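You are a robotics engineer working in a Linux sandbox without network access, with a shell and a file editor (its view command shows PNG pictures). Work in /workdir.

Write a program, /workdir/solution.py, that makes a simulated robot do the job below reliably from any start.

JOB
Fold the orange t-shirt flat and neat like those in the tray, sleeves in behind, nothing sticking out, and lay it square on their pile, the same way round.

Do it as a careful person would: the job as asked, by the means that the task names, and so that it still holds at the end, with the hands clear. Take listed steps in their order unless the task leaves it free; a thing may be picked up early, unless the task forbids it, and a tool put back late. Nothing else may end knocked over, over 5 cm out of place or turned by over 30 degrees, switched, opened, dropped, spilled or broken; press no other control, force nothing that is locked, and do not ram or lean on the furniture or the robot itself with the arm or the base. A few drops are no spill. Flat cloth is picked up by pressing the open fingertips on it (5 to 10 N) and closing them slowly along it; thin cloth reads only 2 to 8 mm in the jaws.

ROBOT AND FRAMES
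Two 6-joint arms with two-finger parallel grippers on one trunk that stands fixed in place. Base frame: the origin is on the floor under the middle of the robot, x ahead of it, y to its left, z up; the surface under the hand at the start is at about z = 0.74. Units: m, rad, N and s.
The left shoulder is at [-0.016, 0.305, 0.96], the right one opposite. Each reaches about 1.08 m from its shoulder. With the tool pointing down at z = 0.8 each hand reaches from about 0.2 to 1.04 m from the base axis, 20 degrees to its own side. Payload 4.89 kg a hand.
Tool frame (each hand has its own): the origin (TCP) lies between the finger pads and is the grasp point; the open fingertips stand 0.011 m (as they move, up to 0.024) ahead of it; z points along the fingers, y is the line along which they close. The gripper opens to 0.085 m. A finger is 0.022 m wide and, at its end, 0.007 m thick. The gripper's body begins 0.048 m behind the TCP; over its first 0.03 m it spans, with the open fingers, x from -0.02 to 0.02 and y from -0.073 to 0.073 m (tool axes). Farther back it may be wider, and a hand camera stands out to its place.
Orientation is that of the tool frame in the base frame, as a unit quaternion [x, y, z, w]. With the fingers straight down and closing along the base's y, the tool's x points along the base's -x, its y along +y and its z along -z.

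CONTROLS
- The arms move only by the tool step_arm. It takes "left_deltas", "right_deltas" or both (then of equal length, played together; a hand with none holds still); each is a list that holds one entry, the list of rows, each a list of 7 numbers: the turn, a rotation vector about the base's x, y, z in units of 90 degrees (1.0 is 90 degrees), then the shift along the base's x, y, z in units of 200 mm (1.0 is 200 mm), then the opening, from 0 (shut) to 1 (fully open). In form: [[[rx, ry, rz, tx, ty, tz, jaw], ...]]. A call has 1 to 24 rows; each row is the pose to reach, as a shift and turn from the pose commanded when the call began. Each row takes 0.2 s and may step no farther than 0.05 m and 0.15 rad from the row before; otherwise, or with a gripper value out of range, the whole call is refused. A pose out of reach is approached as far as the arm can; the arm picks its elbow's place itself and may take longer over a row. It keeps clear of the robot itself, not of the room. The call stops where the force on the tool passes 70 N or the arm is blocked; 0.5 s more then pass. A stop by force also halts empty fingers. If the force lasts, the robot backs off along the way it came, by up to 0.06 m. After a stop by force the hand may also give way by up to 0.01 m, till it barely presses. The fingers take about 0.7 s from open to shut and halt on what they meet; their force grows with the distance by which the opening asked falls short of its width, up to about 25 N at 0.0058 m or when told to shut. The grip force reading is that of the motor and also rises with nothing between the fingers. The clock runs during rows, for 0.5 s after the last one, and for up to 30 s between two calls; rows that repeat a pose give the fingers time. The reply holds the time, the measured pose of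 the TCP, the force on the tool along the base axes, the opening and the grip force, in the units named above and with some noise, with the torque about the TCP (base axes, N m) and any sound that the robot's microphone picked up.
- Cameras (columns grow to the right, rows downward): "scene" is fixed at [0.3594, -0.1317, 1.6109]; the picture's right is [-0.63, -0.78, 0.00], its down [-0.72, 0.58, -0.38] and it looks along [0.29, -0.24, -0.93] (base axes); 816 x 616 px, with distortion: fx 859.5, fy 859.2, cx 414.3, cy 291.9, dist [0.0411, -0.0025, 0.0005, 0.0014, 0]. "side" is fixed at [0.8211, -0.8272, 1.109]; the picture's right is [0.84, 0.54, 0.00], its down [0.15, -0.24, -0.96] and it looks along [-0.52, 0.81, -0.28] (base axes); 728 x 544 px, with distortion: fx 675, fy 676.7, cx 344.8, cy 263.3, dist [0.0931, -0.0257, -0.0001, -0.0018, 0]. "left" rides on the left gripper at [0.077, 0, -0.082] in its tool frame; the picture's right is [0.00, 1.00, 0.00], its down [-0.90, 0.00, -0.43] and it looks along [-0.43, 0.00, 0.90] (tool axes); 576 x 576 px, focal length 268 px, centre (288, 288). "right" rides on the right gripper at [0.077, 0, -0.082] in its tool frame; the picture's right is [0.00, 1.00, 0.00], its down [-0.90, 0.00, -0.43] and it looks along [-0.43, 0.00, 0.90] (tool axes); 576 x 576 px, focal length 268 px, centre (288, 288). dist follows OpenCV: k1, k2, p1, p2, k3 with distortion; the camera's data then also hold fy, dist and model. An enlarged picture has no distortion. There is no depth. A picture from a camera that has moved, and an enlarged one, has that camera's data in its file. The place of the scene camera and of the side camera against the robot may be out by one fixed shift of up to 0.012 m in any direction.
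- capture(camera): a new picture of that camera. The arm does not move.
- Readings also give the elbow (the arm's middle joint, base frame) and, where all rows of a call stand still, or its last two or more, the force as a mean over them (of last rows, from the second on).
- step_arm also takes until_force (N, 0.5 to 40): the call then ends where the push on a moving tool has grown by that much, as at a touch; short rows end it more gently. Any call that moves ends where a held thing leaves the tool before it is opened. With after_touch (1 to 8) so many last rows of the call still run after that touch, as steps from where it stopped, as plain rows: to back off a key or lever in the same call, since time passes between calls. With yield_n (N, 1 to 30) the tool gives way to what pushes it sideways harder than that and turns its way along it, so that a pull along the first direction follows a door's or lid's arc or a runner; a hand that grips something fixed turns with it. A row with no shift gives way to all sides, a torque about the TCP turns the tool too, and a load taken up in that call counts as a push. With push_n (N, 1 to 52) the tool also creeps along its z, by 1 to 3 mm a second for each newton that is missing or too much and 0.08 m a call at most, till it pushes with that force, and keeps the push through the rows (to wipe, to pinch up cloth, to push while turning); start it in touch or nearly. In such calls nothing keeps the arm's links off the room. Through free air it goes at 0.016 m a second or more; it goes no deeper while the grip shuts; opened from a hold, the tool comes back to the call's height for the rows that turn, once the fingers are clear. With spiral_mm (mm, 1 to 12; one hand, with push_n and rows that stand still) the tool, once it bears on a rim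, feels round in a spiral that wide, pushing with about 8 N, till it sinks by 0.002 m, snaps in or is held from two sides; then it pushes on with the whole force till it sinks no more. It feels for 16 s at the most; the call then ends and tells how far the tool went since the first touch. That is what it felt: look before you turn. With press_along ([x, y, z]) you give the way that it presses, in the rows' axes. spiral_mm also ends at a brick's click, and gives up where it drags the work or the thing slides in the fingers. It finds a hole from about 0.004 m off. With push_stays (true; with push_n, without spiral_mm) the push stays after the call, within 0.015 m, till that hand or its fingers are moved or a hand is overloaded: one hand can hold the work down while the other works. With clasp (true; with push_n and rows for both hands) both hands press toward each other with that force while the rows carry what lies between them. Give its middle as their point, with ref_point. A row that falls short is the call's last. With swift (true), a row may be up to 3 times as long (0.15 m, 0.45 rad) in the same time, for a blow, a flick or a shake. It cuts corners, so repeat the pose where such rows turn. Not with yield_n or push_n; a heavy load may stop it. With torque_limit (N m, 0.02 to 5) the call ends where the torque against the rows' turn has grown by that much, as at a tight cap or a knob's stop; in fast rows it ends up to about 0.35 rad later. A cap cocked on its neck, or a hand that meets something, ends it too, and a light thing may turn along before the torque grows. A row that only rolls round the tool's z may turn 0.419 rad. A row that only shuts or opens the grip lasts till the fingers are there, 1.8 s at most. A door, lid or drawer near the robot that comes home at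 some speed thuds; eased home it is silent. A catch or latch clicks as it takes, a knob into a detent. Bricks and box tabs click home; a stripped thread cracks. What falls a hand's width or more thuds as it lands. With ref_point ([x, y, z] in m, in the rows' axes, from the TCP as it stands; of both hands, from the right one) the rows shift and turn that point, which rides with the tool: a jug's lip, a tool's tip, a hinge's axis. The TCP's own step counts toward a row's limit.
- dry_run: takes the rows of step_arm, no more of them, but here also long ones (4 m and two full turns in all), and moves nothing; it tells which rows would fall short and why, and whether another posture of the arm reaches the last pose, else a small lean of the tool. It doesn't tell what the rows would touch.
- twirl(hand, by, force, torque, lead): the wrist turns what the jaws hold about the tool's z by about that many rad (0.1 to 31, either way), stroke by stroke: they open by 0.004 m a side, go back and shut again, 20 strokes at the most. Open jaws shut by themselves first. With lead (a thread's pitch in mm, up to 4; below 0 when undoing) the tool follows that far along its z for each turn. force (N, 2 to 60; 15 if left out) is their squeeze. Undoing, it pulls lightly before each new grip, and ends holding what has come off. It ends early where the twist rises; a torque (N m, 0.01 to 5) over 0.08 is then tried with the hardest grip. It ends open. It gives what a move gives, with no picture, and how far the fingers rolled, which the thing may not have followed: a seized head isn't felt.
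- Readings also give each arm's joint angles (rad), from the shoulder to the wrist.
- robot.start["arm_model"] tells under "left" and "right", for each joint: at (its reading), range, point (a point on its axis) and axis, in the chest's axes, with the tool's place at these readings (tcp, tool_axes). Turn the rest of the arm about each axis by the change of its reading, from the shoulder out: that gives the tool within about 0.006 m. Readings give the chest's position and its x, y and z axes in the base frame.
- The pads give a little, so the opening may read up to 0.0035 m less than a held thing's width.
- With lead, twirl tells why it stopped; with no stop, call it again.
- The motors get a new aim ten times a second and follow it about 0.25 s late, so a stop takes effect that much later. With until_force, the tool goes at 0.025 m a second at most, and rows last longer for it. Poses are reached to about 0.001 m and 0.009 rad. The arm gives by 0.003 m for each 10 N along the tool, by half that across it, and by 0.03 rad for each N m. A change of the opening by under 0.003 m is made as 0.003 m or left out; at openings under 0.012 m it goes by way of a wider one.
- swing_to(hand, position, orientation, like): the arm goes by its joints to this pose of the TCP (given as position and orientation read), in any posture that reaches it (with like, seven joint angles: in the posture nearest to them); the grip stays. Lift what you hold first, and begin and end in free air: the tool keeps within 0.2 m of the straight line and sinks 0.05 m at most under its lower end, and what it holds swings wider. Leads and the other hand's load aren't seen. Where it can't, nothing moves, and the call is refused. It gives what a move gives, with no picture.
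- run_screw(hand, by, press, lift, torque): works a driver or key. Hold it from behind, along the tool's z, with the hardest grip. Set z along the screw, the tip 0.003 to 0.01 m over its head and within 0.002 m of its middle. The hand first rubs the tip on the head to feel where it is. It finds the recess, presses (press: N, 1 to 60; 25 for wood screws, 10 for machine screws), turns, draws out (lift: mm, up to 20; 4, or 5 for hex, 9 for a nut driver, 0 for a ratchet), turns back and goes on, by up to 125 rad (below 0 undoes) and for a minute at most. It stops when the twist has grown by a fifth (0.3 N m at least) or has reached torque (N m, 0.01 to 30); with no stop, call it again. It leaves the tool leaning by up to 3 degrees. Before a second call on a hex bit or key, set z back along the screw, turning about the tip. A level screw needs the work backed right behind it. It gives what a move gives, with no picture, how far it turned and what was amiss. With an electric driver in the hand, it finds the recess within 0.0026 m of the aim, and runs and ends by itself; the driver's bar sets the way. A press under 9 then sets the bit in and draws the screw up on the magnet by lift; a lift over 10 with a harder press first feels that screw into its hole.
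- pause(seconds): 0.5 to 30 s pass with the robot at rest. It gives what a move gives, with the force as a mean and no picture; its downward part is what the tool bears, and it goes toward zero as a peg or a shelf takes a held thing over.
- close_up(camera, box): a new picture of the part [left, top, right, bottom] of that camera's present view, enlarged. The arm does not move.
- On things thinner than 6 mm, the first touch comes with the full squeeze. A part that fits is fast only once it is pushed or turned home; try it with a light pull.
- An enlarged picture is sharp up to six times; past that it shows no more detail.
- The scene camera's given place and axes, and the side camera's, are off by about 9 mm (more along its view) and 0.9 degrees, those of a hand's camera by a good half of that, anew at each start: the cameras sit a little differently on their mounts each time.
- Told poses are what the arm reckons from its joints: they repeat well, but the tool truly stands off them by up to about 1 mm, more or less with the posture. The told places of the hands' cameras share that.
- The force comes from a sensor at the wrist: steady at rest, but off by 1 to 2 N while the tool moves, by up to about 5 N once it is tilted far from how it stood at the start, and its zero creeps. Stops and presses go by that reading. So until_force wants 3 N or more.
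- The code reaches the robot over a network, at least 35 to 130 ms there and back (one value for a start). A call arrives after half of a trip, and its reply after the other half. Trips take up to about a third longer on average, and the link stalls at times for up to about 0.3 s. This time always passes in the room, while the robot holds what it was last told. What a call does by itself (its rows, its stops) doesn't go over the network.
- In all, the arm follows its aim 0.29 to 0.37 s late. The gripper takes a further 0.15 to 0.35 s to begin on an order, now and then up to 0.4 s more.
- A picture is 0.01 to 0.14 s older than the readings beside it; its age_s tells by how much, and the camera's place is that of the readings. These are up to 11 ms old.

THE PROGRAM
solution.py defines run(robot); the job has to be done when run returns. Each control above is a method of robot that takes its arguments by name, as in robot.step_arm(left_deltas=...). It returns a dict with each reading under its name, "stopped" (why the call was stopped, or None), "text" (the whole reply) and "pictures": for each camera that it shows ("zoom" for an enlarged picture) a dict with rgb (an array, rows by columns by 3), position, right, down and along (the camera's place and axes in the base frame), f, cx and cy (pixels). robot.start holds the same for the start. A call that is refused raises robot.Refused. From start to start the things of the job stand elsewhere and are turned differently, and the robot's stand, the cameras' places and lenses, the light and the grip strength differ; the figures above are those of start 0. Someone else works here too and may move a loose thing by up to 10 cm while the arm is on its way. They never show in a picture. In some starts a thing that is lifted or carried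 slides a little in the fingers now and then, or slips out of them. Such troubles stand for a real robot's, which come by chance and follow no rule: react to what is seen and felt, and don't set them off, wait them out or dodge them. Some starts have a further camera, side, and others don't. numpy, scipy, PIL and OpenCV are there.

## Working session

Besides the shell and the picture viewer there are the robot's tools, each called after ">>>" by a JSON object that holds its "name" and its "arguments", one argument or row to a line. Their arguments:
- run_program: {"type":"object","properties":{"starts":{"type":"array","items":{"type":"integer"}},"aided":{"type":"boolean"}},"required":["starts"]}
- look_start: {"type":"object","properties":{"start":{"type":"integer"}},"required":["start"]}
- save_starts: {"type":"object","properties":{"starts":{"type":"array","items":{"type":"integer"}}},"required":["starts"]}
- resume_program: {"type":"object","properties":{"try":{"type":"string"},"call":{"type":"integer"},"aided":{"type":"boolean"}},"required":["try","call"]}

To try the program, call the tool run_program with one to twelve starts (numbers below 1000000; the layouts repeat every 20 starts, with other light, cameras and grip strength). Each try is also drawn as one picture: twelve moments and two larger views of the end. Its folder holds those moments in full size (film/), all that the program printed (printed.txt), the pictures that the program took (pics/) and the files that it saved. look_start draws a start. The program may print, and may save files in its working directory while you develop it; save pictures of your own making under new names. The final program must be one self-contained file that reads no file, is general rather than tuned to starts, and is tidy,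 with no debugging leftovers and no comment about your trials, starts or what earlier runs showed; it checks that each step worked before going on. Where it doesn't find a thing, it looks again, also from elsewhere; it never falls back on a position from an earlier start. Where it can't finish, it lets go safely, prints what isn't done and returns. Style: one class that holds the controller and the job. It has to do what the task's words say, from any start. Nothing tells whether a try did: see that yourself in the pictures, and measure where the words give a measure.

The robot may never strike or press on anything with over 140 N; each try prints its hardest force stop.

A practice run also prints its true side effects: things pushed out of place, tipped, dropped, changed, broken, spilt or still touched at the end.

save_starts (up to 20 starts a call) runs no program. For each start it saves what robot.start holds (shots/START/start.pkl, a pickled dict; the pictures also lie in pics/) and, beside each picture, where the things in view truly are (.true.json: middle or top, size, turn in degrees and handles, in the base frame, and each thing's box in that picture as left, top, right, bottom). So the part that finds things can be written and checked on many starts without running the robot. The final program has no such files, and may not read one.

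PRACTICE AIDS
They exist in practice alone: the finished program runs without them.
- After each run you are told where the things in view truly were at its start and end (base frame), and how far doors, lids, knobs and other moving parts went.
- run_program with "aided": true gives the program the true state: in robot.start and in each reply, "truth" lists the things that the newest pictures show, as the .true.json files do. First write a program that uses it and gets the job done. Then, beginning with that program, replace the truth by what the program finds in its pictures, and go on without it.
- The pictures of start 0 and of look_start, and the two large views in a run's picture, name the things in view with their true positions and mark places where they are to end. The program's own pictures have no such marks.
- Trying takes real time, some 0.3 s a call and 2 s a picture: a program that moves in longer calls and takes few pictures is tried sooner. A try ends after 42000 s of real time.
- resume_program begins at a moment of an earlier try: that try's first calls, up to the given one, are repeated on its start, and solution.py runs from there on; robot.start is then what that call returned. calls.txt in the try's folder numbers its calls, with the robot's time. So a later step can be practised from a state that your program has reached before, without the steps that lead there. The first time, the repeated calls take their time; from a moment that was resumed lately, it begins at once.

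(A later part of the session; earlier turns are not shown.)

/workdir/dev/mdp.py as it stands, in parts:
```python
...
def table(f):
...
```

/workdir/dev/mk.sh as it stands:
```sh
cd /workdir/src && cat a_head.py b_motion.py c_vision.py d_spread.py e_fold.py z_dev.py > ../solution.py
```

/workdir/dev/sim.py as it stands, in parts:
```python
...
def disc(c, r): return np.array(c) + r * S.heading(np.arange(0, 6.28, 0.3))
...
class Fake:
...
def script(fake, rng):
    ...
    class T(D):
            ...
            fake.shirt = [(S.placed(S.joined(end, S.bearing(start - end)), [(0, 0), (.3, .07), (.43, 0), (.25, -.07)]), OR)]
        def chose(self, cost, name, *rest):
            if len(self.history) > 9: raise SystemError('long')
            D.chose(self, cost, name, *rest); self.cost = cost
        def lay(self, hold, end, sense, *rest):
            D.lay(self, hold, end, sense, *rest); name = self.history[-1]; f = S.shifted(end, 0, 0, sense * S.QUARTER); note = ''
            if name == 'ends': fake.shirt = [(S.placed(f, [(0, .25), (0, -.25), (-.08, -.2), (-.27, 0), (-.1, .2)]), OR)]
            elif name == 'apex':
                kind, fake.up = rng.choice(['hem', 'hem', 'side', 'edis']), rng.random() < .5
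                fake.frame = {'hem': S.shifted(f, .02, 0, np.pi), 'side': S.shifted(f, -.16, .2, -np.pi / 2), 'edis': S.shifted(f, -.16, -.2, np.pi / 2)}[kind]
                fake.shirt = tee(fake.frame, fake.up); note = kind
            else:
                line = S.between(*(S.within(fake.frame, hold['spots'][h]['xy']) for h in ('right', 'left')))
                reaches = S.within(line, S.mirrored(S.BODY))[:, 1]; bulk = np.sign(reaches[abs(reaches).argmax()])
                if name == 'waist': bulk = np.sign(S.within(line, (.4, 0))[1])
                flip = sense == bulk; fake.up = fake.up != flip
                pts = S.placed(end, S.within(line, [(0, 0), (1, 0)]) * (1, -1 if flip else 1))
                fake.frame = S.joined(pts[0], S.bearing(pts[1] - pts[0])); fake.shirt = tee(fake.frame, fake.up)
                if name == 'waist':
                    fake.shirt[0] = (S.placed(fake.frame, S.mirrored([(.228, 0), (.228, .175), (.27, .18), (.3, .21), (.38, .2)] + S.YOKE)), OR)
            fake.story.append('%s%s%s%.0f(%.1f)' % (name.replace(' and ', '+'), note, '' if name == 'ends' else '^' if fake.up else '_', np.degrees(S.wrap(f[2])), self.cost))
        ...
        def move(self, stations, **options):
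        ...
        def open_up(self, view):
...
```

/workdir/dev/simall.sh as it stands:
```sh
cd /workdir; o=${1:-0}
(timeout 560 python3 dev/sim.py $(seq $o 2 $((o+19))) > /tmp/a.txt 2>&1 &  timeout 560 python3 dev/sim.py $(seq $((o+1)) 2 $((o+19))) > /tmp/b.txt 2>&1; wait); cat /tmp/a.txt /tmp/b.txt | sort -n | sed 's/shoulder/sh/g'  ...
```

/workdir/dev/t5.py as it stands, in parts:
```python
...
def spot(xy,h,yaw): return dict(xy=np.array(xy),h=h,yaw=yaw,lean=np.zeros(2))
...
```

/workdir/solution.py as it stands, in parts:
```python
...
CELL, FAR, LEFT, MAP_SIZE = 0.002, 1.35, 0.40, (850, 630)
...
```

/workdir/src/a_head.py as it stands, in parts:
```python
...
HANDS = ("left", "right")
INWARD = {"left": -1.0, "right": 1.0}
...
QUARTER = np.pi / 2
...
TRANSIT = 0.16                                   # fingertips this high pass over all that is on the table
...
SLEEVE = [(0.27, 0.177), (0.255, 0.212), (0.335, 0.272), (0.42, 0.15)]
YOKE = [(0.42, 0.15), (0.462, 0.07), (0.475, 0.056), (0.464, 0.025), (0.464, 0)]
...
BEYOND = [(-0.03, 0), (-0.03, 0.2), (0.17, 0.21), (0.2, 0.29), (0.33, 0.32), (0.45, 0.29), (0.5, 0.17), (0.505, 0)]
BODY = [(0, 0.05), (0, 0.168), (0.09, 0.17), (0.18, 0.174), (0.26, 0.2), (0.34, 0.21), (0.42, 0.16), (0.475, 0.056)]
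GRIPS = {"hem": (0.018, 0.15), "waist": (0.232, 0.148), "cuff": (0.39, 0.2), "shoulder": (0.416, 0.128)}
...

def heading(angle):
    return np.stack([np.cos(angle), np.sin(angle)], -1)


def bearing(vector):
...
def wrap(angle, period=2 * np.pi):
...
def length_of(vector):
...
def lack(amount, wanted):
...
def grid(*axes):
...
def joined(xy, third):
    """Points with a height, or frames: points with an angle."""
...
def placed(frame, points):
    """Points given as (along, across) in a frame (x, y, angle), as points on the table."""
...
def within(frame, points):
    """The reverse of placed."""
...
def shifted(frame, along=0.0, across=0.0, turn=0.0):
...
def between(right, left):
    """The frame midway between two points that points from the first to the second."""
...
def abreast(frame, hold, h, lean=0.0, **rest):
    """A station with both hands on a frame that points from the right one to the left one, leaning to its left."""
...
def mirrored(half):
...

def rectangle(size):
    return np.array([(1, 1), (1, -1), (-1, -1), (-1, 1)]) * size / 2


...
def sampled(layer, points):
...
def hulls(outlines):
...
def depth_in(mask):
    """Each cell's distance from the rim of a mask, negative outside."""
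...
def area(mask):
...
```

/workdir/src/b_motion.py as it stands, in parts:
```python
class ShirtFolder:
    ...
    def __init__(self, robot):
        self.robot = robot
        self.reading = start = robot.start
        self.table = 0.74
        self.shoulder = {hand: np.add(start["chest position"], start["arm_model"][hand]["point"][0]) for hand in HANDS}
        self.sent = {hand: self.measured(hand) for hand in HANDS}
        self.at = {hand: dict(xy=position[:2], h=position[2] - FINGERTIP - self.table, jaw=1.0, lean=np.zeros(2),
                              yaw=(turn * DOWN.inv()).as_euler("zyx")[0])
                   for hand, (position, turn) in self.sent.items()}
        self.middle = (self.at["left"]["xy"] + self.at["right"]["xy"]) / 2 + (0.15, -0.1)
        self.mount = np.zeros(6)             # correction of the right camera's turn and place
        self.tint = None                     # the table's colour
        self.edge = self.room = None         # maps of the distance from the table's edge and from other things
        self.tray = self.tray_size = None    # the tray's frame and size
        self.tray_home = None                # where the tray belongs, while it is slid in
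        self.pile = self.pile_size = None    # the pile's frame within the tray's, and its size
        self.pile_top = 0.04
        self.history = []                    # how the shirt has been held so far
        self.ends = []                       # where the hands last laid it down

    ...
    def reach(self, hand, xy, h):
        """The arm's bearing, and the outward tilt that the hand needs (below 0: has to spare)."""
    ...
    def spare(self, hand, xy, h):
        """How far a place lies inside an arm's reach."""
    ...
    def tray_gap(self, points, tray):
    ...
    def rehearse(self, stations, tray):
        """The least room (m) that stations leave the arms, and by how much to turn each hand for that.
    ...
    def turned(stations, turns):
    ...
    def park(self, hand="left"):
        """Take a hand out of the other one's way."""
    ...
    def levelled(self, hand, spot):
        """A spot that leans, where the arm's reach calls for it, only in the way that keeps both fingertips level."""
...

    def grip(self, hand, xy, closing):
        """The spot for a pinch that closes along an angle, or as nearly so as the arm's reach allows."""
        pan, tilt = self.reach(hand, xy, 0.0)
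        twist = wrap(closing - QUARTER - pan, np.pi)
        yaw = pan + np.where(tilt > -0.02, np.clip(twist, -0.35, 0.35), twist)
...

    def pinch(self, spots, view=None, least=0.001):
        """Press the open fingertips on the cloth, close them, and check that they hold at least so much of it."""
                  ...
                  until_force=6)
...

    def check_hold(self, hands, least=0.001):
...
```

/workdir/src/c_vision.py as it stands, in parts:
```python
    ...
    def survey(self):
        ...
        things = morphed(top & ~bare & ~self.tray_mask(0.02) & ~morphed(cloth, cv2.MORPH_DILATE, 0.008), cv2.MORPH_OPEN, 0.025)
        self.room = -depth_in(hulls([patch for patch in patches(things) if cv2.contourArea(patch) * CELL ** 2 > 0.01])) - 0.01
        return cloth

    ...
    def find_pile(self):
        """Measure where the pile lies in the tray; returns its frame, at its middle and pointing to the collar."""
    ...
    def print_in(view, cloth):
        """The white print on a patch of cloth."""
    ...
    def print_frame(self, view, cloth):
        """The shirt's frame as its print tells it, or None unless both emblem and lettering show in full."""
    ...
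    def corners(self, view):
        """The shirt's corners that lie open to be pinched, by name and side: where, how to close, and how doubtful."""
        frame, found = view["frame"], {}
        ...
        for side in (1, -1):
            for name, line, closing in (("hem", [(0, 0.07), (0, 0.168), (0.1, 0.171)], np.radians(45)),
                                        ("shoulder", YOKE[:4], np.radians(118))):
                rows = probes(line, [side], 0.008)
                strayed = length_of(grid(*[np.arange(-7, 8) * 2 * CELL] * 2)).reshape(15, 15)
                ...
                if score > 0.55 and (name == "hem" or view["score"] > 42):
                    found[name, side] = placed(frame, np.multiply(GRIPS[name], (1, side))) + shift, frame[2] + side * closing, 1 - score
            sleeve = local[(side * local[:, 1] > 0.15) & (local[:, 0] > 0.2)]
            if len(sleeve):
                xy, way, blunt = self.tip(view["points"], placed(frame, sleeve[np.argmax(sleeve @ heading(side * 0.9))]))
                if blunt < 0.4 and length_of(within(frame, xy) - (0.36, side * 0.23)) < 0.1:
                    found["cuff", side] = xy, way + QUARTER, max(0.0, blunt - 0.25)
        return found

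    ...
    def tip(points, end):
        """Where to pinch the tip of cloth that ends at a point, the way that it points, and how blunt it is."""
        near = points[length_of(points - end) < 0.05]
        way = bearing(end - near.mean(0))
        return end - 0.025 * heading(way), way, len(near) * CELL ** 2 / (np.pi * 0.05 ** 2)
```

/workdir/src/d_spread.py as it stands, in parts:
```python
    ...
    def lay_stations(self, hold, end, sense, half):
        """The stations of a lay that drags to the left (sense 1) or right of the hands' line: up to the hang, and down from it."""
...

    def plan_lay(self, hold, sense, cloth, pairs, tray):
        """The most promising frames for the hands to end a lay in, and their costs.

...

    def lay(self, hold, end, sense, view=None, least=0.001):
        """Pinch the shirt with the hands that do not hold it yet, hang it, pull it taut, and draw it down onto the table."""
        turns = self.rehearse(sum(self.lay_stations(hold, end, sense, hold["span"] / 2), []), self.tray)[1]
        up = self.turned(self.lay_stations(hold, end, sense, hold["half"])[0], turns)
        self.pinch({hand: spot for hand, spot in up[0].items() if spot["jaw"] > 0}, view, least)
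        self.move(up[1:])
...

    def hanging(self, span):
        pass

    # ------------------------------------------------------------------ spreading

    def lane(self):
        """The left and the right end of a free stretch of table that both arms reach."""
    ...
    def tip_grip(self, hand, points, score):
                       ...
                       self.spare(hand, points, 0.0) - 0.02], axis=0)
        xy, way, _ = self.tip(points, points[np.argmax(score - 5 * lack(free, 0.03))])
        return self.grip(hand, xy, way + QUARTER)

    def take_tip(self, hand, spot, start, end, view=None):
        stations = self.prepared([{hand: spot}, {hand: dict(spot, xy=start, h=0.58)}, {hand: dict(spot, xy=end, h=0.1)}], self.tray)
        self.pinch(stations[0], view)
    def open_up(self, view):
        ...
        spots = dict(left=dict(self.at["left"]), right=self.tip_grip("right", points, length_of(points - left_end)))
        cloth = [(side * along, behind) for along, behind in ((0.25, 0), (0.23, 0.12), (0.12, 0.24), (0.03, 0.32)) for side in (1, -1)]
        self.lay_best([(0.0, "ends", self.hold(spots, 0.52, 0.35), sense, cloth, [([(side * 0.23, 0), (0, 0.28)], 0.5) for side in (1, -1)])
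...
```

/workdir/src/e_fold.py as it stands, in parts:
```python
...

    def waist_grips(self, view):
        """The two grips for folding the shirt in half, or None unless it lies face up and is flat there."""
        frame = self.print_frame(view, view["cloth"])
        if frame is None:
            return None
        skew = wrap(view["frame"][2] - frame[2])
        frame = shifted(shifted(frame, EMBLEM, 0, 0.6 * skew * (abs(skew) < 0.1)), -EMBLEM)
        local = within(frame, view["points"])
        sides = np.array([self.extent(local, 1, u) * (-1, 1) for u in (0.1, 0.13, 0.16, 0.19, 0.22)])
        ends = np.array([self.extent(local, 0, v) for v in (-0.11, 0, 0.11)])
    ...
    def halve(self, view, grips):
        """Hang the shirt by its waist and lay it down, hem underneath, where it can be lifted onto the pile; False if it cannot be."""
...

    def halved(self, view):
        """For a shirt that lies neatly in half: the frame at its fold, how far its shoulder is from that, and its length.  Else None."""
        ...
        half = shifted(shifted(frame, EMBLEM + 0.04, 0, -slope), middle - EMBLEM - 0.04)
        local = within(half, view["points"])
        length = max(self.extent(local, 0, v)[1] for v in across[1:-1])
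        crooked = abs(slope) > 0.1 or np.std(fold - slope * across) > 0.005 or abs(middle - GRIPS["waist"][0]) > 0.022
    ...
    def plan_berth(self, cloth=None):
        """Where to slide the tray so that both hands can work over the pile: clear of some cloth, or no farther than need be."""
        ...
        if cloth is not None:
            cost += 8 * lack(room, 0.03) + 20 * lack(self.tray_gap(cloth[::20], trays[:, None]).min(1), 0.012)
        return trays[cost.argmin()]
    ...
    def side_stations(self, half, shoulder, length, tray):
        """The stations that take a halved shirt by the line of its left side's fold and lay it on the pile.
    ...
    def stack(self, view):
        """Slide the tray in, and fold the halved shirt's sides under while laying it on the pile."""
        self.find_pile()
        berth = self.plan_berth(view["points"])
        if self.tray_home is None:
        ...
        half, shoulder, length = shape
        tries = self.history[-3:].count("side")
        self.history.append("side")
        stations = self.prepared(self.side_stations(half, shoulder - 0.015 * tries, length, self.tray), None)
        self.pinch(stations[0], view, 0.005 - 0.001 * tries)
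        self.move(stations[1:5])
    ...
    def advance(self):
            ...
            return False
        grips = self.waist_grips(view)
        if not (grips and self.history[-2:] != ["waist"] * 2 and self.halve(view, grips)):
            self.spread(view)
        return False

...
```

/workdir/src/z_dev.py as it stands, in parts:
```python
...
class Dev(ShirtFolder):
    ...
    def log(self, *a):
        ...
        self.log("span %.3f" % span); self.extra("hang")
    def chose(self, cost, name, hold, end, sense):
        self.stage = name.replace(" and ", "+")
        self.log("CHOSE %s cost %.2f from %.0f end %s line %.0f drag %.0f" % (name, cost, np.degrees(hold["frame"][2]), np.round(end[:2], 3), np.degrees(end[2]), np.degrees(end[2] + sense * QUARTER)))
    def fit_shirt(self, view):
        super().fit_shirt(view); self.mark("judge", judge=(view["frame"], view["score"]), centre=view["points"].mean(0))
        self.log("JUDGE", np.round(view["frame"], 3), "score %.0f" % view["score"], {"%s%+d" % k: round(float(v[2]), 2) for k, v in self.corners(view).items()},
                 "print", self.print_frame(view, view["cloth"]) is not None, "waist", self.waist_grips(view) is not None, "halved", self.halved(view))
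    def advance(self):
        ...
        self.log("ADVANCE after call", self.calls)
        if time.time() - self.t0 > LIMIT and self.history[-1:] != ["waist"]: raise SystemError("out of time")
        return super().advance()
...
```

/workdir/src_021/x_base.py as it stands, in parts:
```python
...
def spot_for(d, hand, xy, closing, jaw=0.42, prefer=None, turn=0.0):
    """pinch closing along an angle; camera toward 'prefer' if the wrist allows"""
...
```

```bash
cd /workdir; python3 - <<'EOF'
s = open('src/a_head.py').read()
a = s.index("BODY = ["); b = s.index("def heading(")
s = s[:a] + '''BODY = [(0, 0.05), (0, 0.168), (0.09, 0.17), (0.18, 0.174), (0.26, 0.2), (0.34, 0.21), (0.42, 0.16), (0.475, 0.056),
        (0.38, 0.06), (0.24, 0.06), (0.1, 0.06)]  # points on the shirt with its sleeves drooping
EMBLEM = 0.34                                    # how far along the middle of the printed emblem is
SIDE_FOLD = 0.105                                # how far across the sides are turned under

# Where the shirt may be pinched: along, across, and the way that the fingers close.
GRIPS = {"hem": (0.018, 0.15, 0.8), "waist": (0.232, 0.148, 0.0), "cuff": (0.39, 0.2, 2.45), "shoulder": (0.416, 0.128, 2.05)}

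# Pairs of grips that it may be hung by: whether they are on the same side, and how poorly that spreads it.
HOLDS = [("hem", "hem", -1, 0.0), ("hem", "cuff", 1, 0.3), ("shoulder", "shoulder", -1, 0.4), ("hem", "shoulder", 1, 0.5),
         ("cuff", "cuff", -1, 0.5), ("waist", "waist", -1, 0.0)]


''' + s[b:]
s = s.replace('''def rectangle(size):''', '''def grip_of(name, side):
    """A grip on one side of the pattern, as (along, across, closing)."""
    return np.multiply(GRIPS[name], (1, side, side))


def rectangle(size):''')
open('src/a_head.py','w').write(s)

s = open('src/c_vision.py').read()
s = s.replace('''            for name, line, closing in (("hem", [(0, 0.07), (0, 0.168), (0.1, 0.171)], np.radians(45)),
                                        ("shoulder", YOKE[:4], np.radians(118))):
''', '''            for name, line in (("hem", [(0, 0.07), (0, 0.168), (0.1, 0.171)]), ("shoulder", YOKE[:4])):
''')
s = s.replace('''found[name, side] = placed(frame, np.multiply(GRIPS[name], (1, side))) + shift, frame[2] + side * closing, 1 - score''',
 '''found[name, side] = shifted(frame, *grip_of(name, side)) + joined(shift, 0.0), 3 * (1 - score)''')
s = s.replace('''xy, way, blunt = self.tip(view["points"], placed(frame, sleeve[np.argmax(sleeve @ heading(side * 0.9))]))
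                if blunt < 0.4 and length_of(within(frame, xy) - (0.36, side * 0.23)) < 0.1:
                    found["cuff", side] = xy, way + QUARTER, max(0.0, blunt - 0.25)''', '''grip, blunt = self.tip(view["points"], placed(frame, sleeve[np.argmax(sleeve @ heading(side * 0.9))]))
                if blunt < 0.4 and length_of(within(frame, grip[:2]) - (0.36, side * 0.23)) < 0.1:
                    found["cuff", side] = grip, 3 * lack(0.25, blunt)''')
s = s.replace("by name and side: where, how to close, and how doubtful.", "by name and side: the grip, and how doubtful it is.")
s = s.replace('''        """Where to pinch the tip of cloth that ends at a point, the way that it points, and how blunt it is."""''', '''        """The grip for the tip of cloth that ends at a point, and how blunt that tip is."""''')
s = s.replace("return end - 0.025 * heading(way), way, len(near)", "return shifted(joined(end, way), -0.025, 0, QUARTER), len(near)")
s = s.replace('''        self.room = -depth_in(hulls(''', '''        if self.room is not None:
            things |= (self.room < -0.01) & cloth
        self.room = -depth_in(hulls(''')
open('src/c_vision.py','w').write(s)

s = open('src/b_motion.py').read()
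a = s.index("    def grip(self"); b = s.index("    def pinch(self")
s = s[:a] + '''    def spot_for(self, hand, grip):
        """The spot for a grip (x, y, closing), with the fingers closing as nearly that way as the arm's reach allows."""
        pan, tilt = self.reach(hand, grip[..., :2], 0.0)
        twist = wrap(grip[..., 2] - QUARTER - pan, np.pi)
        yaw = pan + np.where(tilt > -0.02, np.clip(twist, -0.35, 0.35), twist)
        return self.levelled(hand, dict(xy=grip[..., :2], h=0.0, yaw=yaw, jaw=0.45, lean=np.zeros(2)))

''' + s[b:]
s = s.replace('''        self.history = [] ''', '''        self.plans = {}                      # the lays worth trying, by the grips held, the sense and whether they end face up
        self.history = [] ''')
open('src/b_motion.py','w').write(s)

s = open('src/d_spread.py').read()
a = s.index("    def plan_lay("); b = s.index("    def lay(self")
s = s[:a] + s[b:]
a = s.index("    # ------------------------------------------------------------------ spreading"); b = s.index("    def lane(")
plan = '''    # ------------------------------------------------------------------ choosing the next lay

    def shared(self, first, second):
        """The spots for the right hand to take one grip and the left another, and the cost: infinite where there is no room."""
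        spots = dict(left=self.spot_for("left", second), right=self.spot_for("right", first))
        room = self.rehearse([spots, {hand: dict(spot, h=TRANSIT) for hand, spot in spots.items()}], self.tray)[0]
        room = np.min([room, *(sampled(self.edge, spot["xy"]) - 0.015 for spot in spots.values())], axis=0)
        return spots, np.where(room > 0, 15 * lack(room, 0.025) + 0.5 * length_of(spots["left"]["lean"]), np.inf)

    def pinches(self, grips):
        """The ways to take the shirt by two of some grips: their names, the side of the hands' line that it lies on, the spots, the cost."""
        for (first, second, same, poor), side in itertools.product(HOLDS, (1, -1)):
            pair = [(first, side), (second, side * same)]
            for right, left in [pair, pair[::-1]][:1 + (first != second)] * all(key in grips for key in pair):
                spots, cost = self.shared(grips[right][0], grips[left][0])
                if first == "waist":
                    cost = cost + sum(5 * lack(0.35, abs(np.cos(spot["yaw"] - grips[left][0][..., 2]))) for spot in spots.values())
                bulk = np.sign(within(between(grip_of(*right)[:2], grip_of(*left)[:2]), (0.3, 0))[1])
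                yield (right[0], left[0]), bulk, spots, cost + poor + grips[right][1] + grips[left][1]

    @staticmethod
    def hung(names):
        """For the shirt in two hands: the span, the drop, and the outline and the frame that it is laid out with, as (along, behind)."""
        right, left = grip_of(names[0], 1)[:2], grip_of(names[1], -1 if names[0] == names[1] else 1)[:2]
        line, outline = between(right, left), mirrored(SLEEVE[2:3] * (names[0] != names[1]) + BODY)
        mirror = (1, np.sign(within(line, (0.3, 0))[1]))
        cloth, axis = within(line, outline) * mirror, within(line, [(0, 0), (1, 0)]) * mirror
        return length_of(right - left) + 0.1 * (names == ("cuff", "cuff")), cloth[:, 1].max(), joined(cloth[:, :1], abs(cloth[:, 1]) - 0.015), axis

    def lay_places(self, span, drop, cloth, sense, trays):
        """The frames that the hands may end a lay in, and their costs.  cloth is given as (along the hands' line, behind it)."""
        hold = self.hold(abreast(joined(self.lane().mean(0), QUARTER), dict(half=span / 2, splay=0.0, twist=dict.fromkeys(HANDS, 0.0)), 0.0), span, drop)

        def stations(ends):
            return sum(self.lay_stations(hold, ends, sense, span / 2), [])

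        ends = grid(np.arange(0.24, 1.0, 0.02), np.arange(-0.6, 0.25, 0.02), np.radians(np.arange(-40, 221, 10)))
        for hand, (behind, h) in itertools.product(HANDS, ((-0.03, 0.06), (drop + 0.025, drop + 0.04))):
            ends = ends[self.spare(hand, placed(ends, (-INWARD[hand] * span / 2, -sense * behind)), h) > 0]
        ground, held = (placed(ends[:, None], np.multiply(points, (1, -sense))) for points in (cloth, [(span / 2, 0), (-span / 2, 0)]))
        free, top = np.min([sampled(self.room, ground)] + [self.tray_gap(ground, tray) for tray in trays], axis=0), sampled(self.edge, ground)
        costs = 10 * lack(free, 0.02).max(1) + 30 * lack(free, 0).max(1) + 20 * lack(sampled(self.edge, held), 0.04).max(1)
        costs += 15 * lack(top, 0.01).mean(1) + 15 * lack(0.2, np.mean(top < 0, 1))
        strains = np.zeros(len(ends))
        for count, part in ((3000, slice(5, None, 6)), (400, slice(None))):
            order = np.argsort(costs + strains)[:count]
            ends, costs = ends[order], costs[order]
            room = self.rehearse(stations(ends)[part], self.tray)[0]
            strains = np.where(room > 0, 20 * lack(room, 0.03), np.inf)
        return ends, costs + strains

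    def outlook(self, pinches, up):
        """What it will cost at best to get a shirt that lies face up, or not, into half by way of one of some pinches."""
        return np.min([np.minimum(15.0, cost + min(self.plans[names, sense, up == (sense != bulk)][1].min() for sense in (1, -1)))
                       for names, bulk, _, cost in pinches if up or "waist" not in names], axis=0)

    def foresee(self):
        """Plan the lays for every hold, each with what it will cost from there until the shirt lies in half."""
        lays = {}
        for names, sense in itertools.product({pair[::way] for *pair, _, _ in HOLDS for pair in [tuple(pair)] for way in (1, -1)}, (1, -1)):
            span, drop, cloth, axis = self.hung(names)
            ends, costs = self.half_places(sense) if "waist" in names else self.lay_places(span, drop, cloth, sense, [self.tray])
            self.plans[names, sense, False] = ends, costs + np.inf
            self.plans[names, sense, True] = ends, costs + (0 if "waist" in names else np.inf)
            if "waist" not in names:
                hem, toward = (placed(ends, point * (1, -sense)) for point in axis)
                frames = joined(hem, bearing(toward - hem))
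                grips = {key: (shifted(frames, *grip_of(*key)), 0.0) for key in itertools.product(GRIPS, (1, -1))}
                lays[names, sense] = ends, costs, list(self.pinches(grips))
        for _, ((names, sense), (ends, costs, pinches)), up in itertools.product(range(4), lays.items(), (True, False)):
            self.plans[names, sense, up] = ends, costs + 1 + self.outlook(pinches, up)

    def options(self, grips, up):
        """The lays by two of some grips, for a shirt that lies face up or not, or either way (None)."""
        for (names, bulk, spots, cost), sense in itertools.product(self.pinches(grips), (1, -1)):
            name = " and ".join(sorted(names))
            cost += 0.6 * (self.history[-1:] == [name]) + 0.3 * self.history[-4:].count(name)
            plans = [self.plans[names, sense, face == (sense != bulk)] for face in (True, False) if up in (face, None)]
            yield name, self.hold(spots, *self.hung(names)[:2]), sense, plans[0][0], cost + np.mean([plan[1] for plan in plans], axis=0)

    def best_lay(self, options):
        """The cheapest lay that the arms have room for, as (name, hold, end, sense); None if there is none."""
        least, best = np.inf, None
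        for name, hold, sense, ends, costs in sorted(options, key=lambda option: option[-1].min()):
            if costs.min() < least:
                order = np.argsort(costs + 0.03 * abs(ends[:, 2] - hold["frame"][2]))[:150]
                room = self.rehearse(sum(self.lay_stations(hold, ends[order], sense, hold["span"] / 2), []), self.tray)[0]
                costs = np.where(room > -0.003, costs[order] + 10 * lack(room, 0.02) + 0.03 * abs(ends[order, 2] - hold["frame"][2]), np.inf)
                if costs.min() < least:
                    least, best = costs.min(), (name, hold, ends[order[costs.argmin()]], sense)
        self.chose(least, best)
        return best

    def chose(self, *best):
        pass

'''
s = s[:a] + plan + s[a:]
s = s.replace('''    def lay(self, hold, end, sense, view=None, least=0.001):''', '''    def lay(self, name, hold, end, sense, view=None):''')
s = s.replace('''        turns = self.rehearse(sum(self.lay_stations(hold, end, sense, hold["span"] / 2), []), self.tray)[1]
''', '''        self.history.append(name)
        turns = self.rehearse(sum(self.lay_stations(hold, end, sense, hold["span"] / 2), []), self.tray)[1]
''')
s = s.replace('''if spot["jaw"] > 0}, view, least)''', '''if spot["jaw"] > 0}, view, 0.0025 if "waist" in name else 0.001)''')
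s = s.replace('''        xy, way, _ = self.tip(points, points[np.argmax(score - 5 * lack(free, 0.03))])
        return self.grip(hand, xy, way + QUARTER)''', '''        return self.spot_for(hand, self.tip(points, points[np.argmax(score - 5 * lack(free, 0.03))])[0])''')
a = s.index("        cloth = [(side * along, behind) for along, behind in ((0.25, 0)")
s = s[:a] + '''        hold, options = self.hold(spots, 0.52, 0.35), []
        for sense in (1, -1):
            ends, costs = self.lay_places(0.52, 0.35, mirrored([(0, 0.25), (0.12, 0.23), (0.24, 0.12), (0.32, 0.03), (0.1, 0.08)])[:, ::-1], sense, [self.tray])
            pinches = [pinch for side in (1, -1) for pinch in self.pinches({("hem", 1): (shifted(ends, 0, -sense * 0.28), 0.0),
                                                                            ("cuff", 1): (shifted(ends, side * 0.23, 0, QUARTER), 0.0)})]
            options.append(("ends", hold, sense, ends, costs + (self.outlook(pinches, True) + self.outlook(pinches, False)) / 2))
        lay = self.best_lay(options)
        if lay is None:
            raise RuntimeError("there is no room to lay the shirt out")
        self.lay(*lay)

    def apex_options(self, view):
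        """The lays by the tip that trailed and by one of the ends that the shirt was last held by."""
        points = view["points"]
        apex = self.tip(points, points[np.argmax(abs(within(between(*self.ends[::-1]), points)[:, 1]))])[0]
        for end in self.ends:
            grip, blunt = self.tip(points, points[np.argmin(length_of(points - 2 * end + points.mean(0)))])
            yield from self.options({("hem", 1): (apex, 1.0), ("cuff", 1): (grip, 3 * blunt)}, None)

    def spread(self, view):
        """Lay the shirt out once more, in the way that promises most; in the end that is by its waist."""
        self.foresee()
        recent, options = self.history[-5:], []
        if view["score"] > (35 if "tips" in recent else 45):
            up = area(self.print_in(view, view["cloth"]) & disc(placed(view["frame"], (EMBLEM, 0)), 0.06)) > 0.001
            grips = {(name, side): (grip, doubt + 0.4 * (name != "cuff" and any(length_of(grip[:2] - end) < 0.07 for end in self.ends)))
                     for (name, side), (grip, doubt) in self.corners(view).items()}
            options += self.options({**grips, **self.waist_grips(view)}, up if up or view["score"] > 50 else None)
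        if recent[-1:] == ["ends"]:
            options += self.apex_options(view)
        lay = self.best_lay(options)
        if lay is None:
            self.open_up(view)
        else:
            self.lay(*lay, view)

'''
open('src/d_spread.py','w').write(s)

s = open('src/e_fold.py').read()
s = s.replace('''"""The two grips for folding the shirt in half, or None unless it lies face up and is flat there."""
        frame = self.print_frame(view, view["cloth"])
        if frame is None:
            return None''', '''"""The grips for folding the shirt in half, by name and side; none unless it lies face up and is flat there."""
        frame = self.print_frame(view, view["cloth"])
        if frame is None:
            return {}''')
a = s.index("            return None\n        u, v = GRIPS"); b = s.index("    def halved(")
s = s[:a] + '''            return {}
        along, across, _ = GRIPS["waist"]
        return {("waist", side): (shifted(frame, along, side * min(across + 0.005, edge - 0.024)), 0.0)
                for side, edge in zip((-1, 1), sides[2:].min(0))}

    def half_places(self, sense):
        """The frames to end a lay by the waist in, so that the halved shirt can be lifted onto the pile, and their costs."""
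        berth = self.plan_berth()
        cloth = mirrored([(-0.02, 0.06), (-0.02, 0.172), (0.04, 0.2), (0.13, 0.205), (0.22, 0.17), (0.225, 0.06), (0.1, 0.06)])[:, ::-1]
        ends, costs = self.lay_places(2 * GRIPS["waist"][1], 0.24, cloth, sense, [self.tray, (self.tray + berth) / 2, berth])
        room = self.rehearse(self.side_stations(shifted(ends, 0, sense * 0.02, -sense * QUARTER), 0.194, 0.24, berth), None)[0]
        room = np.minimum(room, self.tray_gap(placed(ends[:, None], cloth * (1, -sense)), berth).min(1) + 0.02)
        return ends, np.where(room > 0, costs + 30 * lack(room, 0.025), np.inf)

''' + s[b:]
s = s.replace('''            cost += 8 * lack(room, 0.03) + 20 * lack(self.tray_gap(cloth[::20], trays[:, None]).min(1), 0.012)''',
'''            gaps = [self.tray_gap(cloth[::20], on_the_way[:, None]).min(1) for on_the_way in (trays, (trays + home) / 2)]
            cost += 8 * lack(room, 0.03) + 20 * lack(np.minimum(*gaps), 0.012)''')
s = s.replace('''        self.find_pile()
        berth = self.plan_berth(view["points"])''', '''        tries = self.history[-3:].count("side")
        self.history.append("side")
        self.find_pile()
        berth = self.plan_berth(view["points"])''')
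s = s.replace('''        tries = self.history[-3:].count("side")
        self.history.append("side")
        stations = self.prepared''', '''        stations = self.prepared''')
s = s.replace('''        grips = self.waist_grips(view)
        if not (grips and self.history[-2:] != ["waist"] * 2 and self.halve(view, grips)):
            self.spread(view)
''', '''        self.spread(view)
''')
open('src/e_fold.py','w').write(s)

s = open('src/z_dev.py').read()
s = s.replace('''    def chose(self, cost, name, hold, end, sense):
''', '''    def chose(self, cost, best):
        if best is None: return self.log("CHOSE nothing")
        name, hold, end, sense = best
''')
s = s.replace("round(float(v[2]), 2)", "round(float(v[1]), 2)").replace('self.waist_grips(view) is not None', 'bool(self.waist_grips(view))').replace('''self.history[-1:] != ["waist"]''', '''self.history[-1:] != ["waist and waist"]''')
open('src/z_dev.py','w').write(s)

s = open('dev/sim.py').read()
s = s.replace("def chose(self, cost, name, *rest):", "def chose(self, cost, *rest):").replace("D.chose(self, cost, name, *rest)", "D.chose(self, cost, *rest)")
s = s.replace("def lay(self, hold, end, sense, *rest):\n            D.lay(self, hold, end, sense, *rest); name = self.history[-1];", "def lay(self, name, hold, end, sense, *rest):\n            last = self.history[-1]; D.lay(self, name, hold, end, sense, *rest); name = 'apex' if last == 'ends' else name.replace('waist and ', '');")
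open('dev/sim.py','w').write(s)
EOF
sh dev/mk.sh; export OMP_NUM_THREADS=1; timeout 200 python3 dev/sim.py 8; tail -12 /tmp/f_start8/log.txt | cut -c1-160
```

```text
8 t 225 cpu 24 ends-180(1.5) apexhem^-160(2.4) waist^-160(0.2) push STACKED push   [-0.001 -0.    -0.   ]
[ 201.8    24] span 0.000
[ 201.8    24] PIC 49 hang None
[ 207.4    24]   #144 left_de,right_d rows 24 dt 5.6  | l [0.455, -0.328, 0.829] w0.0227 F[0.0, 0.0, 0.0] | r [0.644, -0.346, 0.829] w0.0227 F[0.0, 0.0, 0.0]
[ 209.8    24]   #145 left_de,right_d rows 8 dt 2.4  | l [0.458, -0.3, 0.974] w0.0340 F[0.0, 0.0, 0.0] | r [0.647, -0.318, 0.974] w0.0340 F[0.0, 0.0, 0.0]
[ 212.0    24]   #146 left_de,swift rows 7 dt 2.2  | l [0.48, 0.42, 1.164] w0.0850 F[0.0, 0.0, 0.0]
[ 212.0    24] SLIDE [ 0.554 -0.437 -0.091] to [ 0.501 -0.748 -0.092]
[ 213.6    24]   #147 right_d,swift rows 4 dt 1.6  | r [0.597, -0.437, 1.184] w0.0850 F[0.0, 0.0, 0.0]
[ 215.8    24]   #149 right_d,swift rows 7 dt 2.2  | r [0.569, -0.268, 0.864] w0.0850 F[0.0, 0.0, 0.0]
[ 217.8    24]   #150 right_d,until_f rows 6 dt 2.0  | r [0.569, -0.268, 0.756] w0.0850 F[0.0, 0.0, 0.0]
[ 223.4    24]   #151 right_d rows 24 dt 5.6  | r [0.515, -0.588, 0.924] w0.0850 F[0.0, 0.0, 0.0]
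[ 225.4    24]   #152 right_d,swift rows 6 dt 2.0  | r [0.544, -0.748, 1.184] w0.0850 F[0.0, 0.0, 0.0]
[ 225.4    24] SLID [ 0.5   -0.747 -0.091]
```

```bash
cd /workdir; python3 - <<'EOF'
s = open('src/d_spread.py').read()
a = s.index("    @staticmethod\n    def hold("); b = s.index("    def hanging(")
s = s[:a] + '''    @staticmethod
    def hold(span, drop, spots=None):
        """How the hands hold the shirt, which is taut at about span and hangs down by drop, once they have pinched it at some spots."""
        hold = dict(span=span, half=span / 2, drop=drop, splay=0.0, twist=dict.fromkeys(HANDS, 0.0))
        if spots:
            frame = between(spots["right"]["xy"], spots["left"]["xy"])
            hold.update(spots=spots, frame=frame, twist={hand: spots[hand]["yaw"] - frame[2] for hand in HANDS})
        return hold

    @staticmethod
    def lifting(hold, end, sense):
        """The stations from the pinch up to the hang, for a lay that drags to the left (sense 1) or right of the hands' line."""
        spots, start = hold["spots"], shifted(end, 0, -sense * (hold["drop"] + 0.025))
        slack = dict(hold, half=min(hold["span"], length_of(spots["left"]["xy"] - spots["right"]["xy"])) / 2)
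        return [spots, {hand: dict(spot, h=max(spot["h"], 0.08), jaw=0, speed=0.24) for hand, spot in spots.items()}] + [
            abreast(hold["frame"] + share * (start - hold["frame"]), slack, rise * (hold["drop"] + 0.04), speed=0.35)
            for share, rise in ((0.1, 0.65), (0.35, 1), (0.7, 1), (1, 1))]

    def lowering(self, hold, end, sense):
        """The stations from the hang down to the table."""
        drop = hold["drop"]
        return [abreast(shifted(end, 0, -sense * behind), hold, h, sense * lean, speed=speed) for behind, h, lean, speed in (
            (drop + 0.025, drop + 0.005, 0, 0.2), (drop / 2 + 0.012, drop / 2 + 0.005, 0.15, 0.24), (0.045, 0.036, 0.4, 0.24),
            (0, 0.018, 0.5, 0.12))] + self.leaving(end, hold, sense, 0.018)

    @staticmethod
    def leaving(end, hold, sense, h):
        """Stations that open the leaning hands and draw them off the held edge, so that it falls flat."""
        return [abreast(shifted(end, 0, sense * ahead), hold, h + rise, sense * 0.5, jaw=0.4, rows=rows, speed=speed)
                for ahead, rise, rows, speed in ((0.002, 0, 3, 0.2), (0.004, 0, 2, 0.2), (0.03, 0.04, 1, 0.15), (0.03, 0.145, 1, 0.24))]

    def lay(self, name, hold, end, sense, view=None):
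        """Pinch the shirt with the hands that do not hold it yet, hang it, pull it taut, and draw it down onto the table."""
        self.history.append(name)
        turns = self.rehearse(self.lifting(hold, end, sense) + self.lowering(hold, end, sense), self.tray)[1]
        up = self.turned(self.lifting(hold, end, sense), turns)
        self.pinch({hand: spot for hand, spot in up[0].items() if spot["jaw"] > 0}, view, 0.0025 if "waist" in name else 0.001)
        self.move(up[1:])
        self.check_hold(HANDS)
        start = between(self.at["right"]["xy"], self.at["left"]["xy"])
        self.move([{hand: dict(xy=placed(start, (-INWARD[hand] * (hold["span"] / 2 + 0.045), 0)), speed=0.1) for hand in HANDS}], until_force=3)
        self.check_hold(HANDS)
        half = length_of(self.at["left"]["xy"] - self.at["right"]["xy"]) / 2 - 0.004
        self.hanging(2 * half)
        self.move(self.turned(self.lowering(dict(hold, half=half), end, sense), turns))
        self.ends = placed(end, [(half, 0), (-half, 0)])
        self.park()

''' + s[b:]
a = s.index("        hold = self.hold(abreast(joined(self.lane()"); b = s.index("        ends = grid(np.arange(0.24")
s = s[:a] + s[b:]
s = s.replace("for count, part in ((3000, slice(5, None, 6)), (400, slice(None))):", "for count, part in ((3000, slice(0, None, 5)), (400, slice(None))):")
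s = s.replace("self.rehearse(stations(ends)[part], self.tray)[0]", "self.rehearse(self.lowering(self.hold(span, drop), ends, sense)[part], self.tray)[0]")
s = s.replace("self.hold(spots, *self.hung(names)[:2])", "self.hold(*self.hung(names)[:2], spots)").replace("self.hold(spots, 0.52, 0.35)", "self.hold(0.52, 0.35, spots)")
s = s.replace('''self.rehearse(sum(self.lay_stations(hold, ends[order], sense, hold["span"] / 2), []), self.tray)[0]''', '''self.rehearse(self.lifting(hold, ends[order], sense) + self.lowering(hold, ends[order], sense), self.tray)[0]''')
s = s.replace('''{pair[::way] for *pair, _, _ in HOLDS for pair in [tuple(pair)] for way in (1, -1)}''', '''{hold[:2][::way] for hold in HOLDS for way in (1, -1)}''')
open('src/d_spread.py','w').write(s)
s = open('dev/sim.py').read()
s = s.replace("len(self.history) > 9", "len(self.history) > 8")
open('dev/sim.py','w').write(s)
EOF
sh dev/mk.sh; export OMP_NUM_THREADS=1; sh dev/simall.sh
```

```text
0 t 232 cpu 22 ends-180(2.6) apexside^-170(3.5) waist^-160(0.3) push STACKED push   [-0.001  0.    -0.001]
CRASH SystemError('long')
1 t 225 cpu 22 ends40(4.0) apexedis^-170(5.6) waist^-170(1.5) push STACKED push {('gap', 89): -0.013, ('gap', 90): -0.013}  [ 0.003  0.    -0.007]
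2 t 263 cpu 27 ends-180(2.5) apexhem_-170(3.9) hem+hem^-60(2.6) waist^-170(1.0) push STACKED push   [ 0.001  0.001 -0.003]
3 t 317 cpu 35 ends-180(6.3) apexhem_-170(8.0) hem+hem_-70(7.8) hem+sh^-180(5.0) waist^-160(1.4) push STACKED push {('gap', 108): -0.001, ('gap', 109): -0.032, ('q6', 'r', 'hem+hem'): 0.071, ('gap', 111): -0.018, ('gap', 112): -0.018} ['the shirt has moved'] [-0.    -0.     0.004]
4 t 259 cpu 29 ends-180(1.3) apexedis_-170(2.2) sh+sh^0(2.1) waist^-180(0.0) push STACKED push   [-0.001  0.     0.002]
5 t 300 cpu 37 ends-180(6.4) apexhem_-180(9.6) hem+hem^-80(7.7) hem+sh^-180(4.4) waist^-180(0.8) push STACKED push   [ 0.007  0.001 -0.003]
6 t 234 cpu 24 ends-180(4.7) apexside^-180(6.7) waist^-170(0.7) push STACKED push   [ 0.    -0.    -0.004]
7 t 262 cpu 32 ends-180(1.6) apexside_-180(2.6) hem+hem^20(2.1) waist^90(0.4) push STACKED push {('gap', 131): -0.014}  [-0.001 -0.    -0.001]
8 t 226 cpu 24 ends-180(1.5) apexhem^-160(2.4) waist^-160(0.2) push STACKED push   [-0.001 -0.    -0.   ]
9 t 343 cpu 64 ends-170(2.2) apexedis_-170(3.9) sh+sh^-60(3.1) sh+sh^-70(4.1) hem+sh_-170(4.2) sh+sh^-80(3.0) sh+sh^-70(4.5) hem+sh_-170(4.5)   [0. 0. 0.]
10 t 330 cpu 46 ends20(2.7) apexhem_-170(3.9) hem+hem^-60(4.8) hem+hem_-60(6.2) hem+sh^-180(3.0) waist^-160(0.7) push STACKED push   [-0.001  0.     0.001]
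11 t 296 cpu 36 ends-170(1.8) apexedis_-170(3.2) sh+sh^-60(2.5) hem+sh^30(2.8) waist^170(0.5) push STACKED push   [-0.001 -0.     0.002]
12 t 226 cpu 23 ends-170(1.5) apexedis^-160(2.8) waist^170(1.4) push STACKED push   [-0.001  0.     0.   ]
13 t 298 cpu 35 ends-170(1.8) apexedis_-170(3.0) sh+sh^-60(2.7) hem+sh^30(2.8) waist^-180(0.5) push STACKED push   [-0.001 -0.    -0.001]
14 t 259 cpu 29 ends-180(1.7) apexside_-170(2.9) hem+hem^-60(2.2) waist^-160(0.6) push STACKED push   [-0.001 -0.001  0.001]
15 t 230 cpu 22 ends-170(1.6) apexside^-170(2.3) waist^-160(0.2) push STACKED push   [-0.001  0.    -0.002]
16 t 230 cpu 22 ends-180(1.4) apexedis^-170(2.3) waist^90(0.1) push STACKED push {('gap', 109): -0.001}  [-0.001 -0.     0.001]
17 t 263 cpu 28 ends-180(1.8) apexhem_-170(3.7) hem+hem^-70(2.3) waist^-160(0.6) push STACKED push   [-0.001 -0.     0.005]
18 t 227 cpu 22 ends-180(2.5) apexhem^-180(3.7) waist^-160(0.5) push STACKED push   [-0.001 -0.001  0.002]
19 t 233 cpu 22 ends-180(2.0) apexhem^-170(2.9) waist^100(0.3) push STACKED push   [-0.001 -0.    -0.   ]
```

```bash
cd /workdir; python3 dev/mont.py view/a.png 6 210 $(for k in 9 11 10 3; do ls /tmp/f_start$k/s*.jpg | sed -n 2,7p; done); grep -E "JUDGE|CHOSE" /tmp/f_start9/log.txt | sed 's/{.*}//' | cut -c1-150 | head -12; grep -B3 -A3 "#10[89]\|#11[01]" /tmp/f_start3/log.txt | cut -c1-170 | head -20
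```

```text
[  43.2     2] JUDGE [ 0.795 -0.658  2.304] score 11  print False waist False halved None
[  43.2     8] CHOSE nothing
[  76.6     9] CHOSE ends cost 2.20 from 90 end [ 0.42 -0.3 ] line 100 drag 190
[ 107.0    10] JUDGE [ 0.555 -0.155  4.11 ] score 36  print False waist False halved None
[ 107.0    16] CHOSE cuff and hem cost 3.88 from 54 end [ 0.38 -0.3 ] line 100 drag 190
[ 140.8    17] JUDGE [ 0.502 -0.076  4.887] score 96  print False waist False halved None
[ 140.8    23] CHOSE shoulder and shoulder cost 3.10 from 190 end [ 0.6 -0.4] line 30 drag -60
[ 176.0    24] JUDGE [ 0.393 -0.039  5.236] score 96  print True waist False halved None
[ 176.0    30] CHOSE shoulder and shoulder cost 4.08 from 30 end [ 0.56 -0.4 ] line 20 drag -70
[ 210.0    31] JUDGE [ 0.416 -0.009  5.061] score 91  print True waist False halved None
[ 210.0    37] CHOSE hem and shoulder cost 4.15 from 107 end [ 0.4  -0.22] line 100 drag 190
[ 241.8    38] JUDGE [0.513 0.012 4.835] score 97  print False waist False halved None
[ 147.8    20]   #105 left_de,right_d rows 2 dt 1.2  | l [0.354, -0.172, 0.874] w0.0382 F[0.0, 0.0, 0.0] | r [0.406, -0.468, 0.874] w0.0382 F[0.0, 0.0, 0.0]
[ 149.8    20]   #106 left_de,right_d,until_f rows 6 dt 2.0  | l [0.354, -0.172, 0.767] w0.0382 F[0.0, 0.0, 0.0] | r [0.406, -0.468, 0.767] w0.0382 F[0.0, 0.0, 0.0]
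[ 152.8    20]   #107 left_de,right_d,push_n,press_a rows 11 dt 3.0  | l [0.354, -0.172, 0.767] w0.0060 F[0.0, 0.0, 0.0] | r [0.406, -0.468, 0.767] w0.0060 F[0.0, 0.0, 0.
[ 156.8    20]   #108 left_de,right_d,swift rows 16 dt 4.0  | l [0.254, -0.038, 1.261] w0.0060 F[0.0, 0.0, 0.0] | r [0.536, 0.064, 1.261] w0.0060 F[0.0, 0.0, 0.0]
[ 158.2    20]   #109 left_de,right_d,until_f rows 3 dt 1.4 touch | l [0.237, -0.045, 1.261] w0.0060 F[0.0, 0.0, 0.0] | r [0.553, 0.07, 1.261] w0.0060 F[0.0, 0.0, 0.0]
[ 158.2    20] span 0.329
[ 158.2    20] PIC 37 hang None
[ 163.8    20]   #111 left_de,right_d rows 24 dt 5.6  | l [0.405, -0.504, 0.799] w0.0340 F[0.0, 0.0, 0.0] | r [0.724, -0.411, 0.799] w0.0340 F[0.0, 0.0, 0.0]
[ 165.4    20]   #112 left_de,right_d rows 4 dt 1.6  | l [0.408, -0.514, 0.923] w0.0340 F[0.0, 0.0, 0.0] | r [0.729, -0.423, 0.924] w0.0340 F[0.0, 0.0, 0.0]
[ 168.0    20]   #113 left_de,swift rows 9 dt 2.6  | l [0.48, 0.42, 1.164] w0.0850 F[0.0, 0.0, 0.0]
[ 168.0    20] ADVANCE after call 113
```

View /workdir/view/a.png

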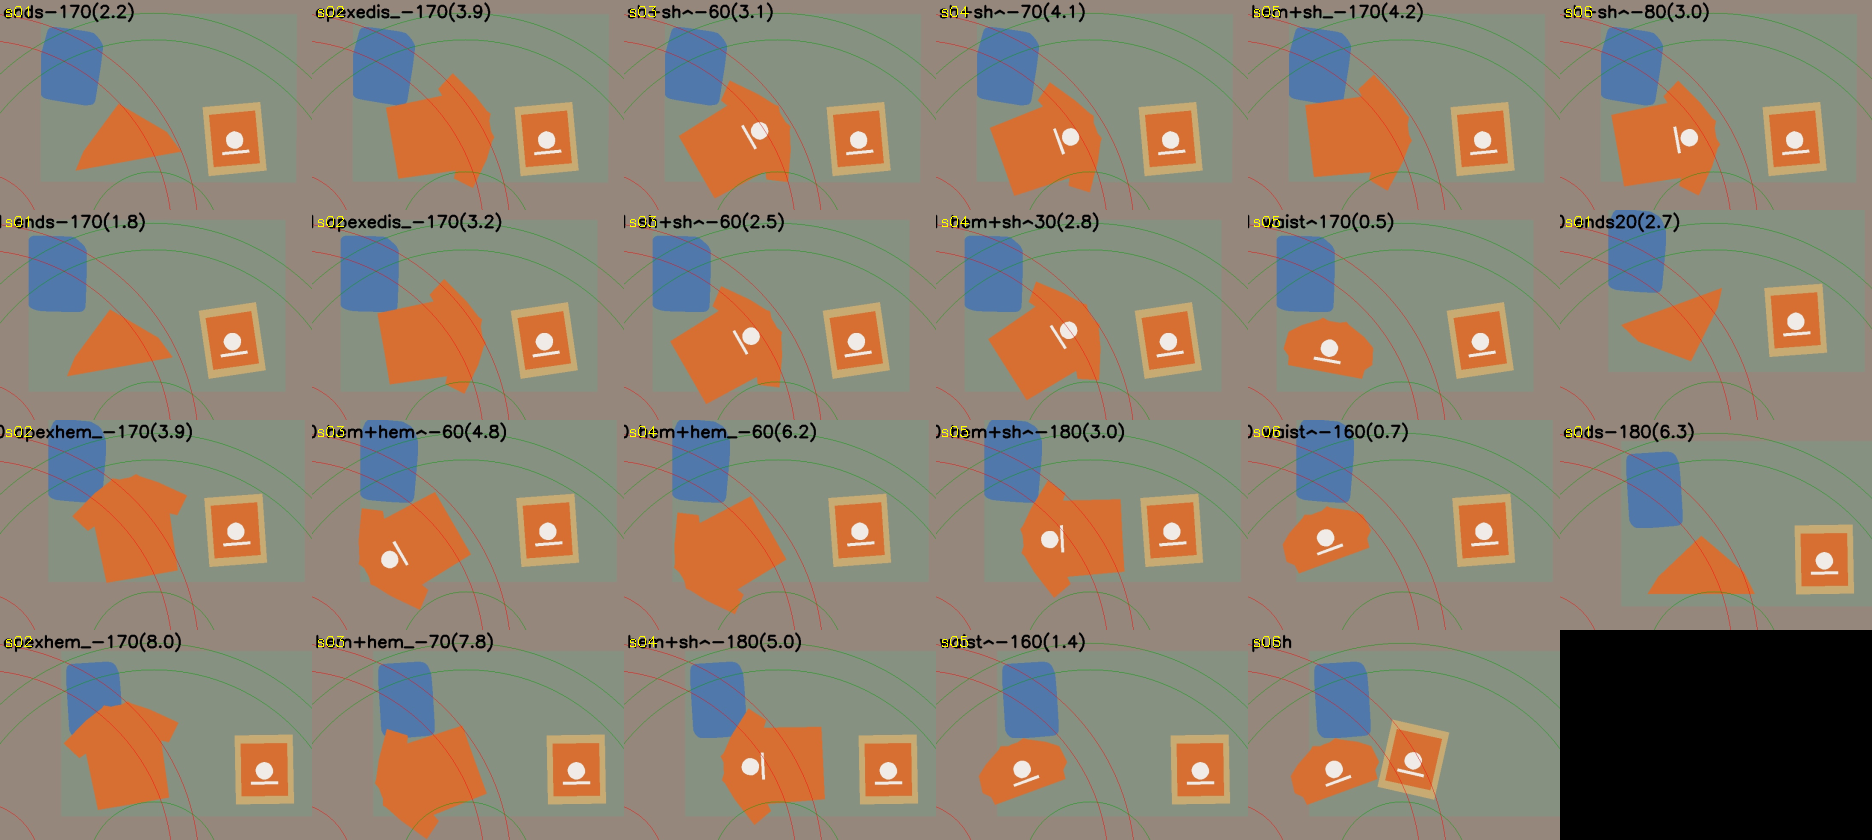

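```bash
cd /workdir; python3 - <<'EOF'
s = open('src/e_fold.py').read()
s = s.replace('''    def waist_grips(self, view):''', '''    def cloth_within(self, view, frame, length):
        """The cloth's points in a frame, with those of a body so long that would hang over the table's edge."""
        body = grid(np.arange(0, length, CELL), np.arange(-0.168, 0.169, CELL))
        return np.vstack([within(frame, view["points"]), body[sampled(self.edge, placed(frame, body)) < 0.004]])

    def waist_grips(self, view):''')
s = s.replace('''        local = within(frame, view["points"])
        sides =''', '''        local = self.cloth_within(view, frame, 0.43)
        sides =''')
s = s.replace('''        local = within(half, view["points"])
''', '''        local = self.cloth_within(view, half, 0.235)
''')
open('src/e_fold.py','w').write(s)
EOF
sh dev/mk.sh; export OMP_NUM_THREADS=1; (python3 dev/sim.py 9 10 & python3 dev/sim.py 11 13; wait) | cut -c1-200
grep -n "THREADS\|setNumThreads" solution.py
```

```text
11 t 264 cpu 29 ends-170(1.8) apexedis_-170(3.2) shoulder+shoulder^-60(2.6) waist^170(0.4) push STACKED push   [-0.001 -0.     0.   ]
9 t 264 cpu 29 ends-170(2.2) apexedis_-170(3.9) shoulder+shoulder^-60(3.1) waist^-170(0.4) push STACKED push   [-0.001 -0.     0.001]
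13 t 266 cpu 28 ends-170(1.8) apexedis_-170(3.0) shoulder+shoulder^-80(2.7) waist^-180(0.3) push STACKED push   [-0.001 -0.    -0.001]
10 t 331 cpu 40 ends20(2.7) apexhem_-170(4.2) hem+hem^-60(4.8) hem+hem_-60(6.2) hem+shoulder^-180(3.0) waist^-160(0.7) push STACKED push   [-0.001  0.     0.001]
```

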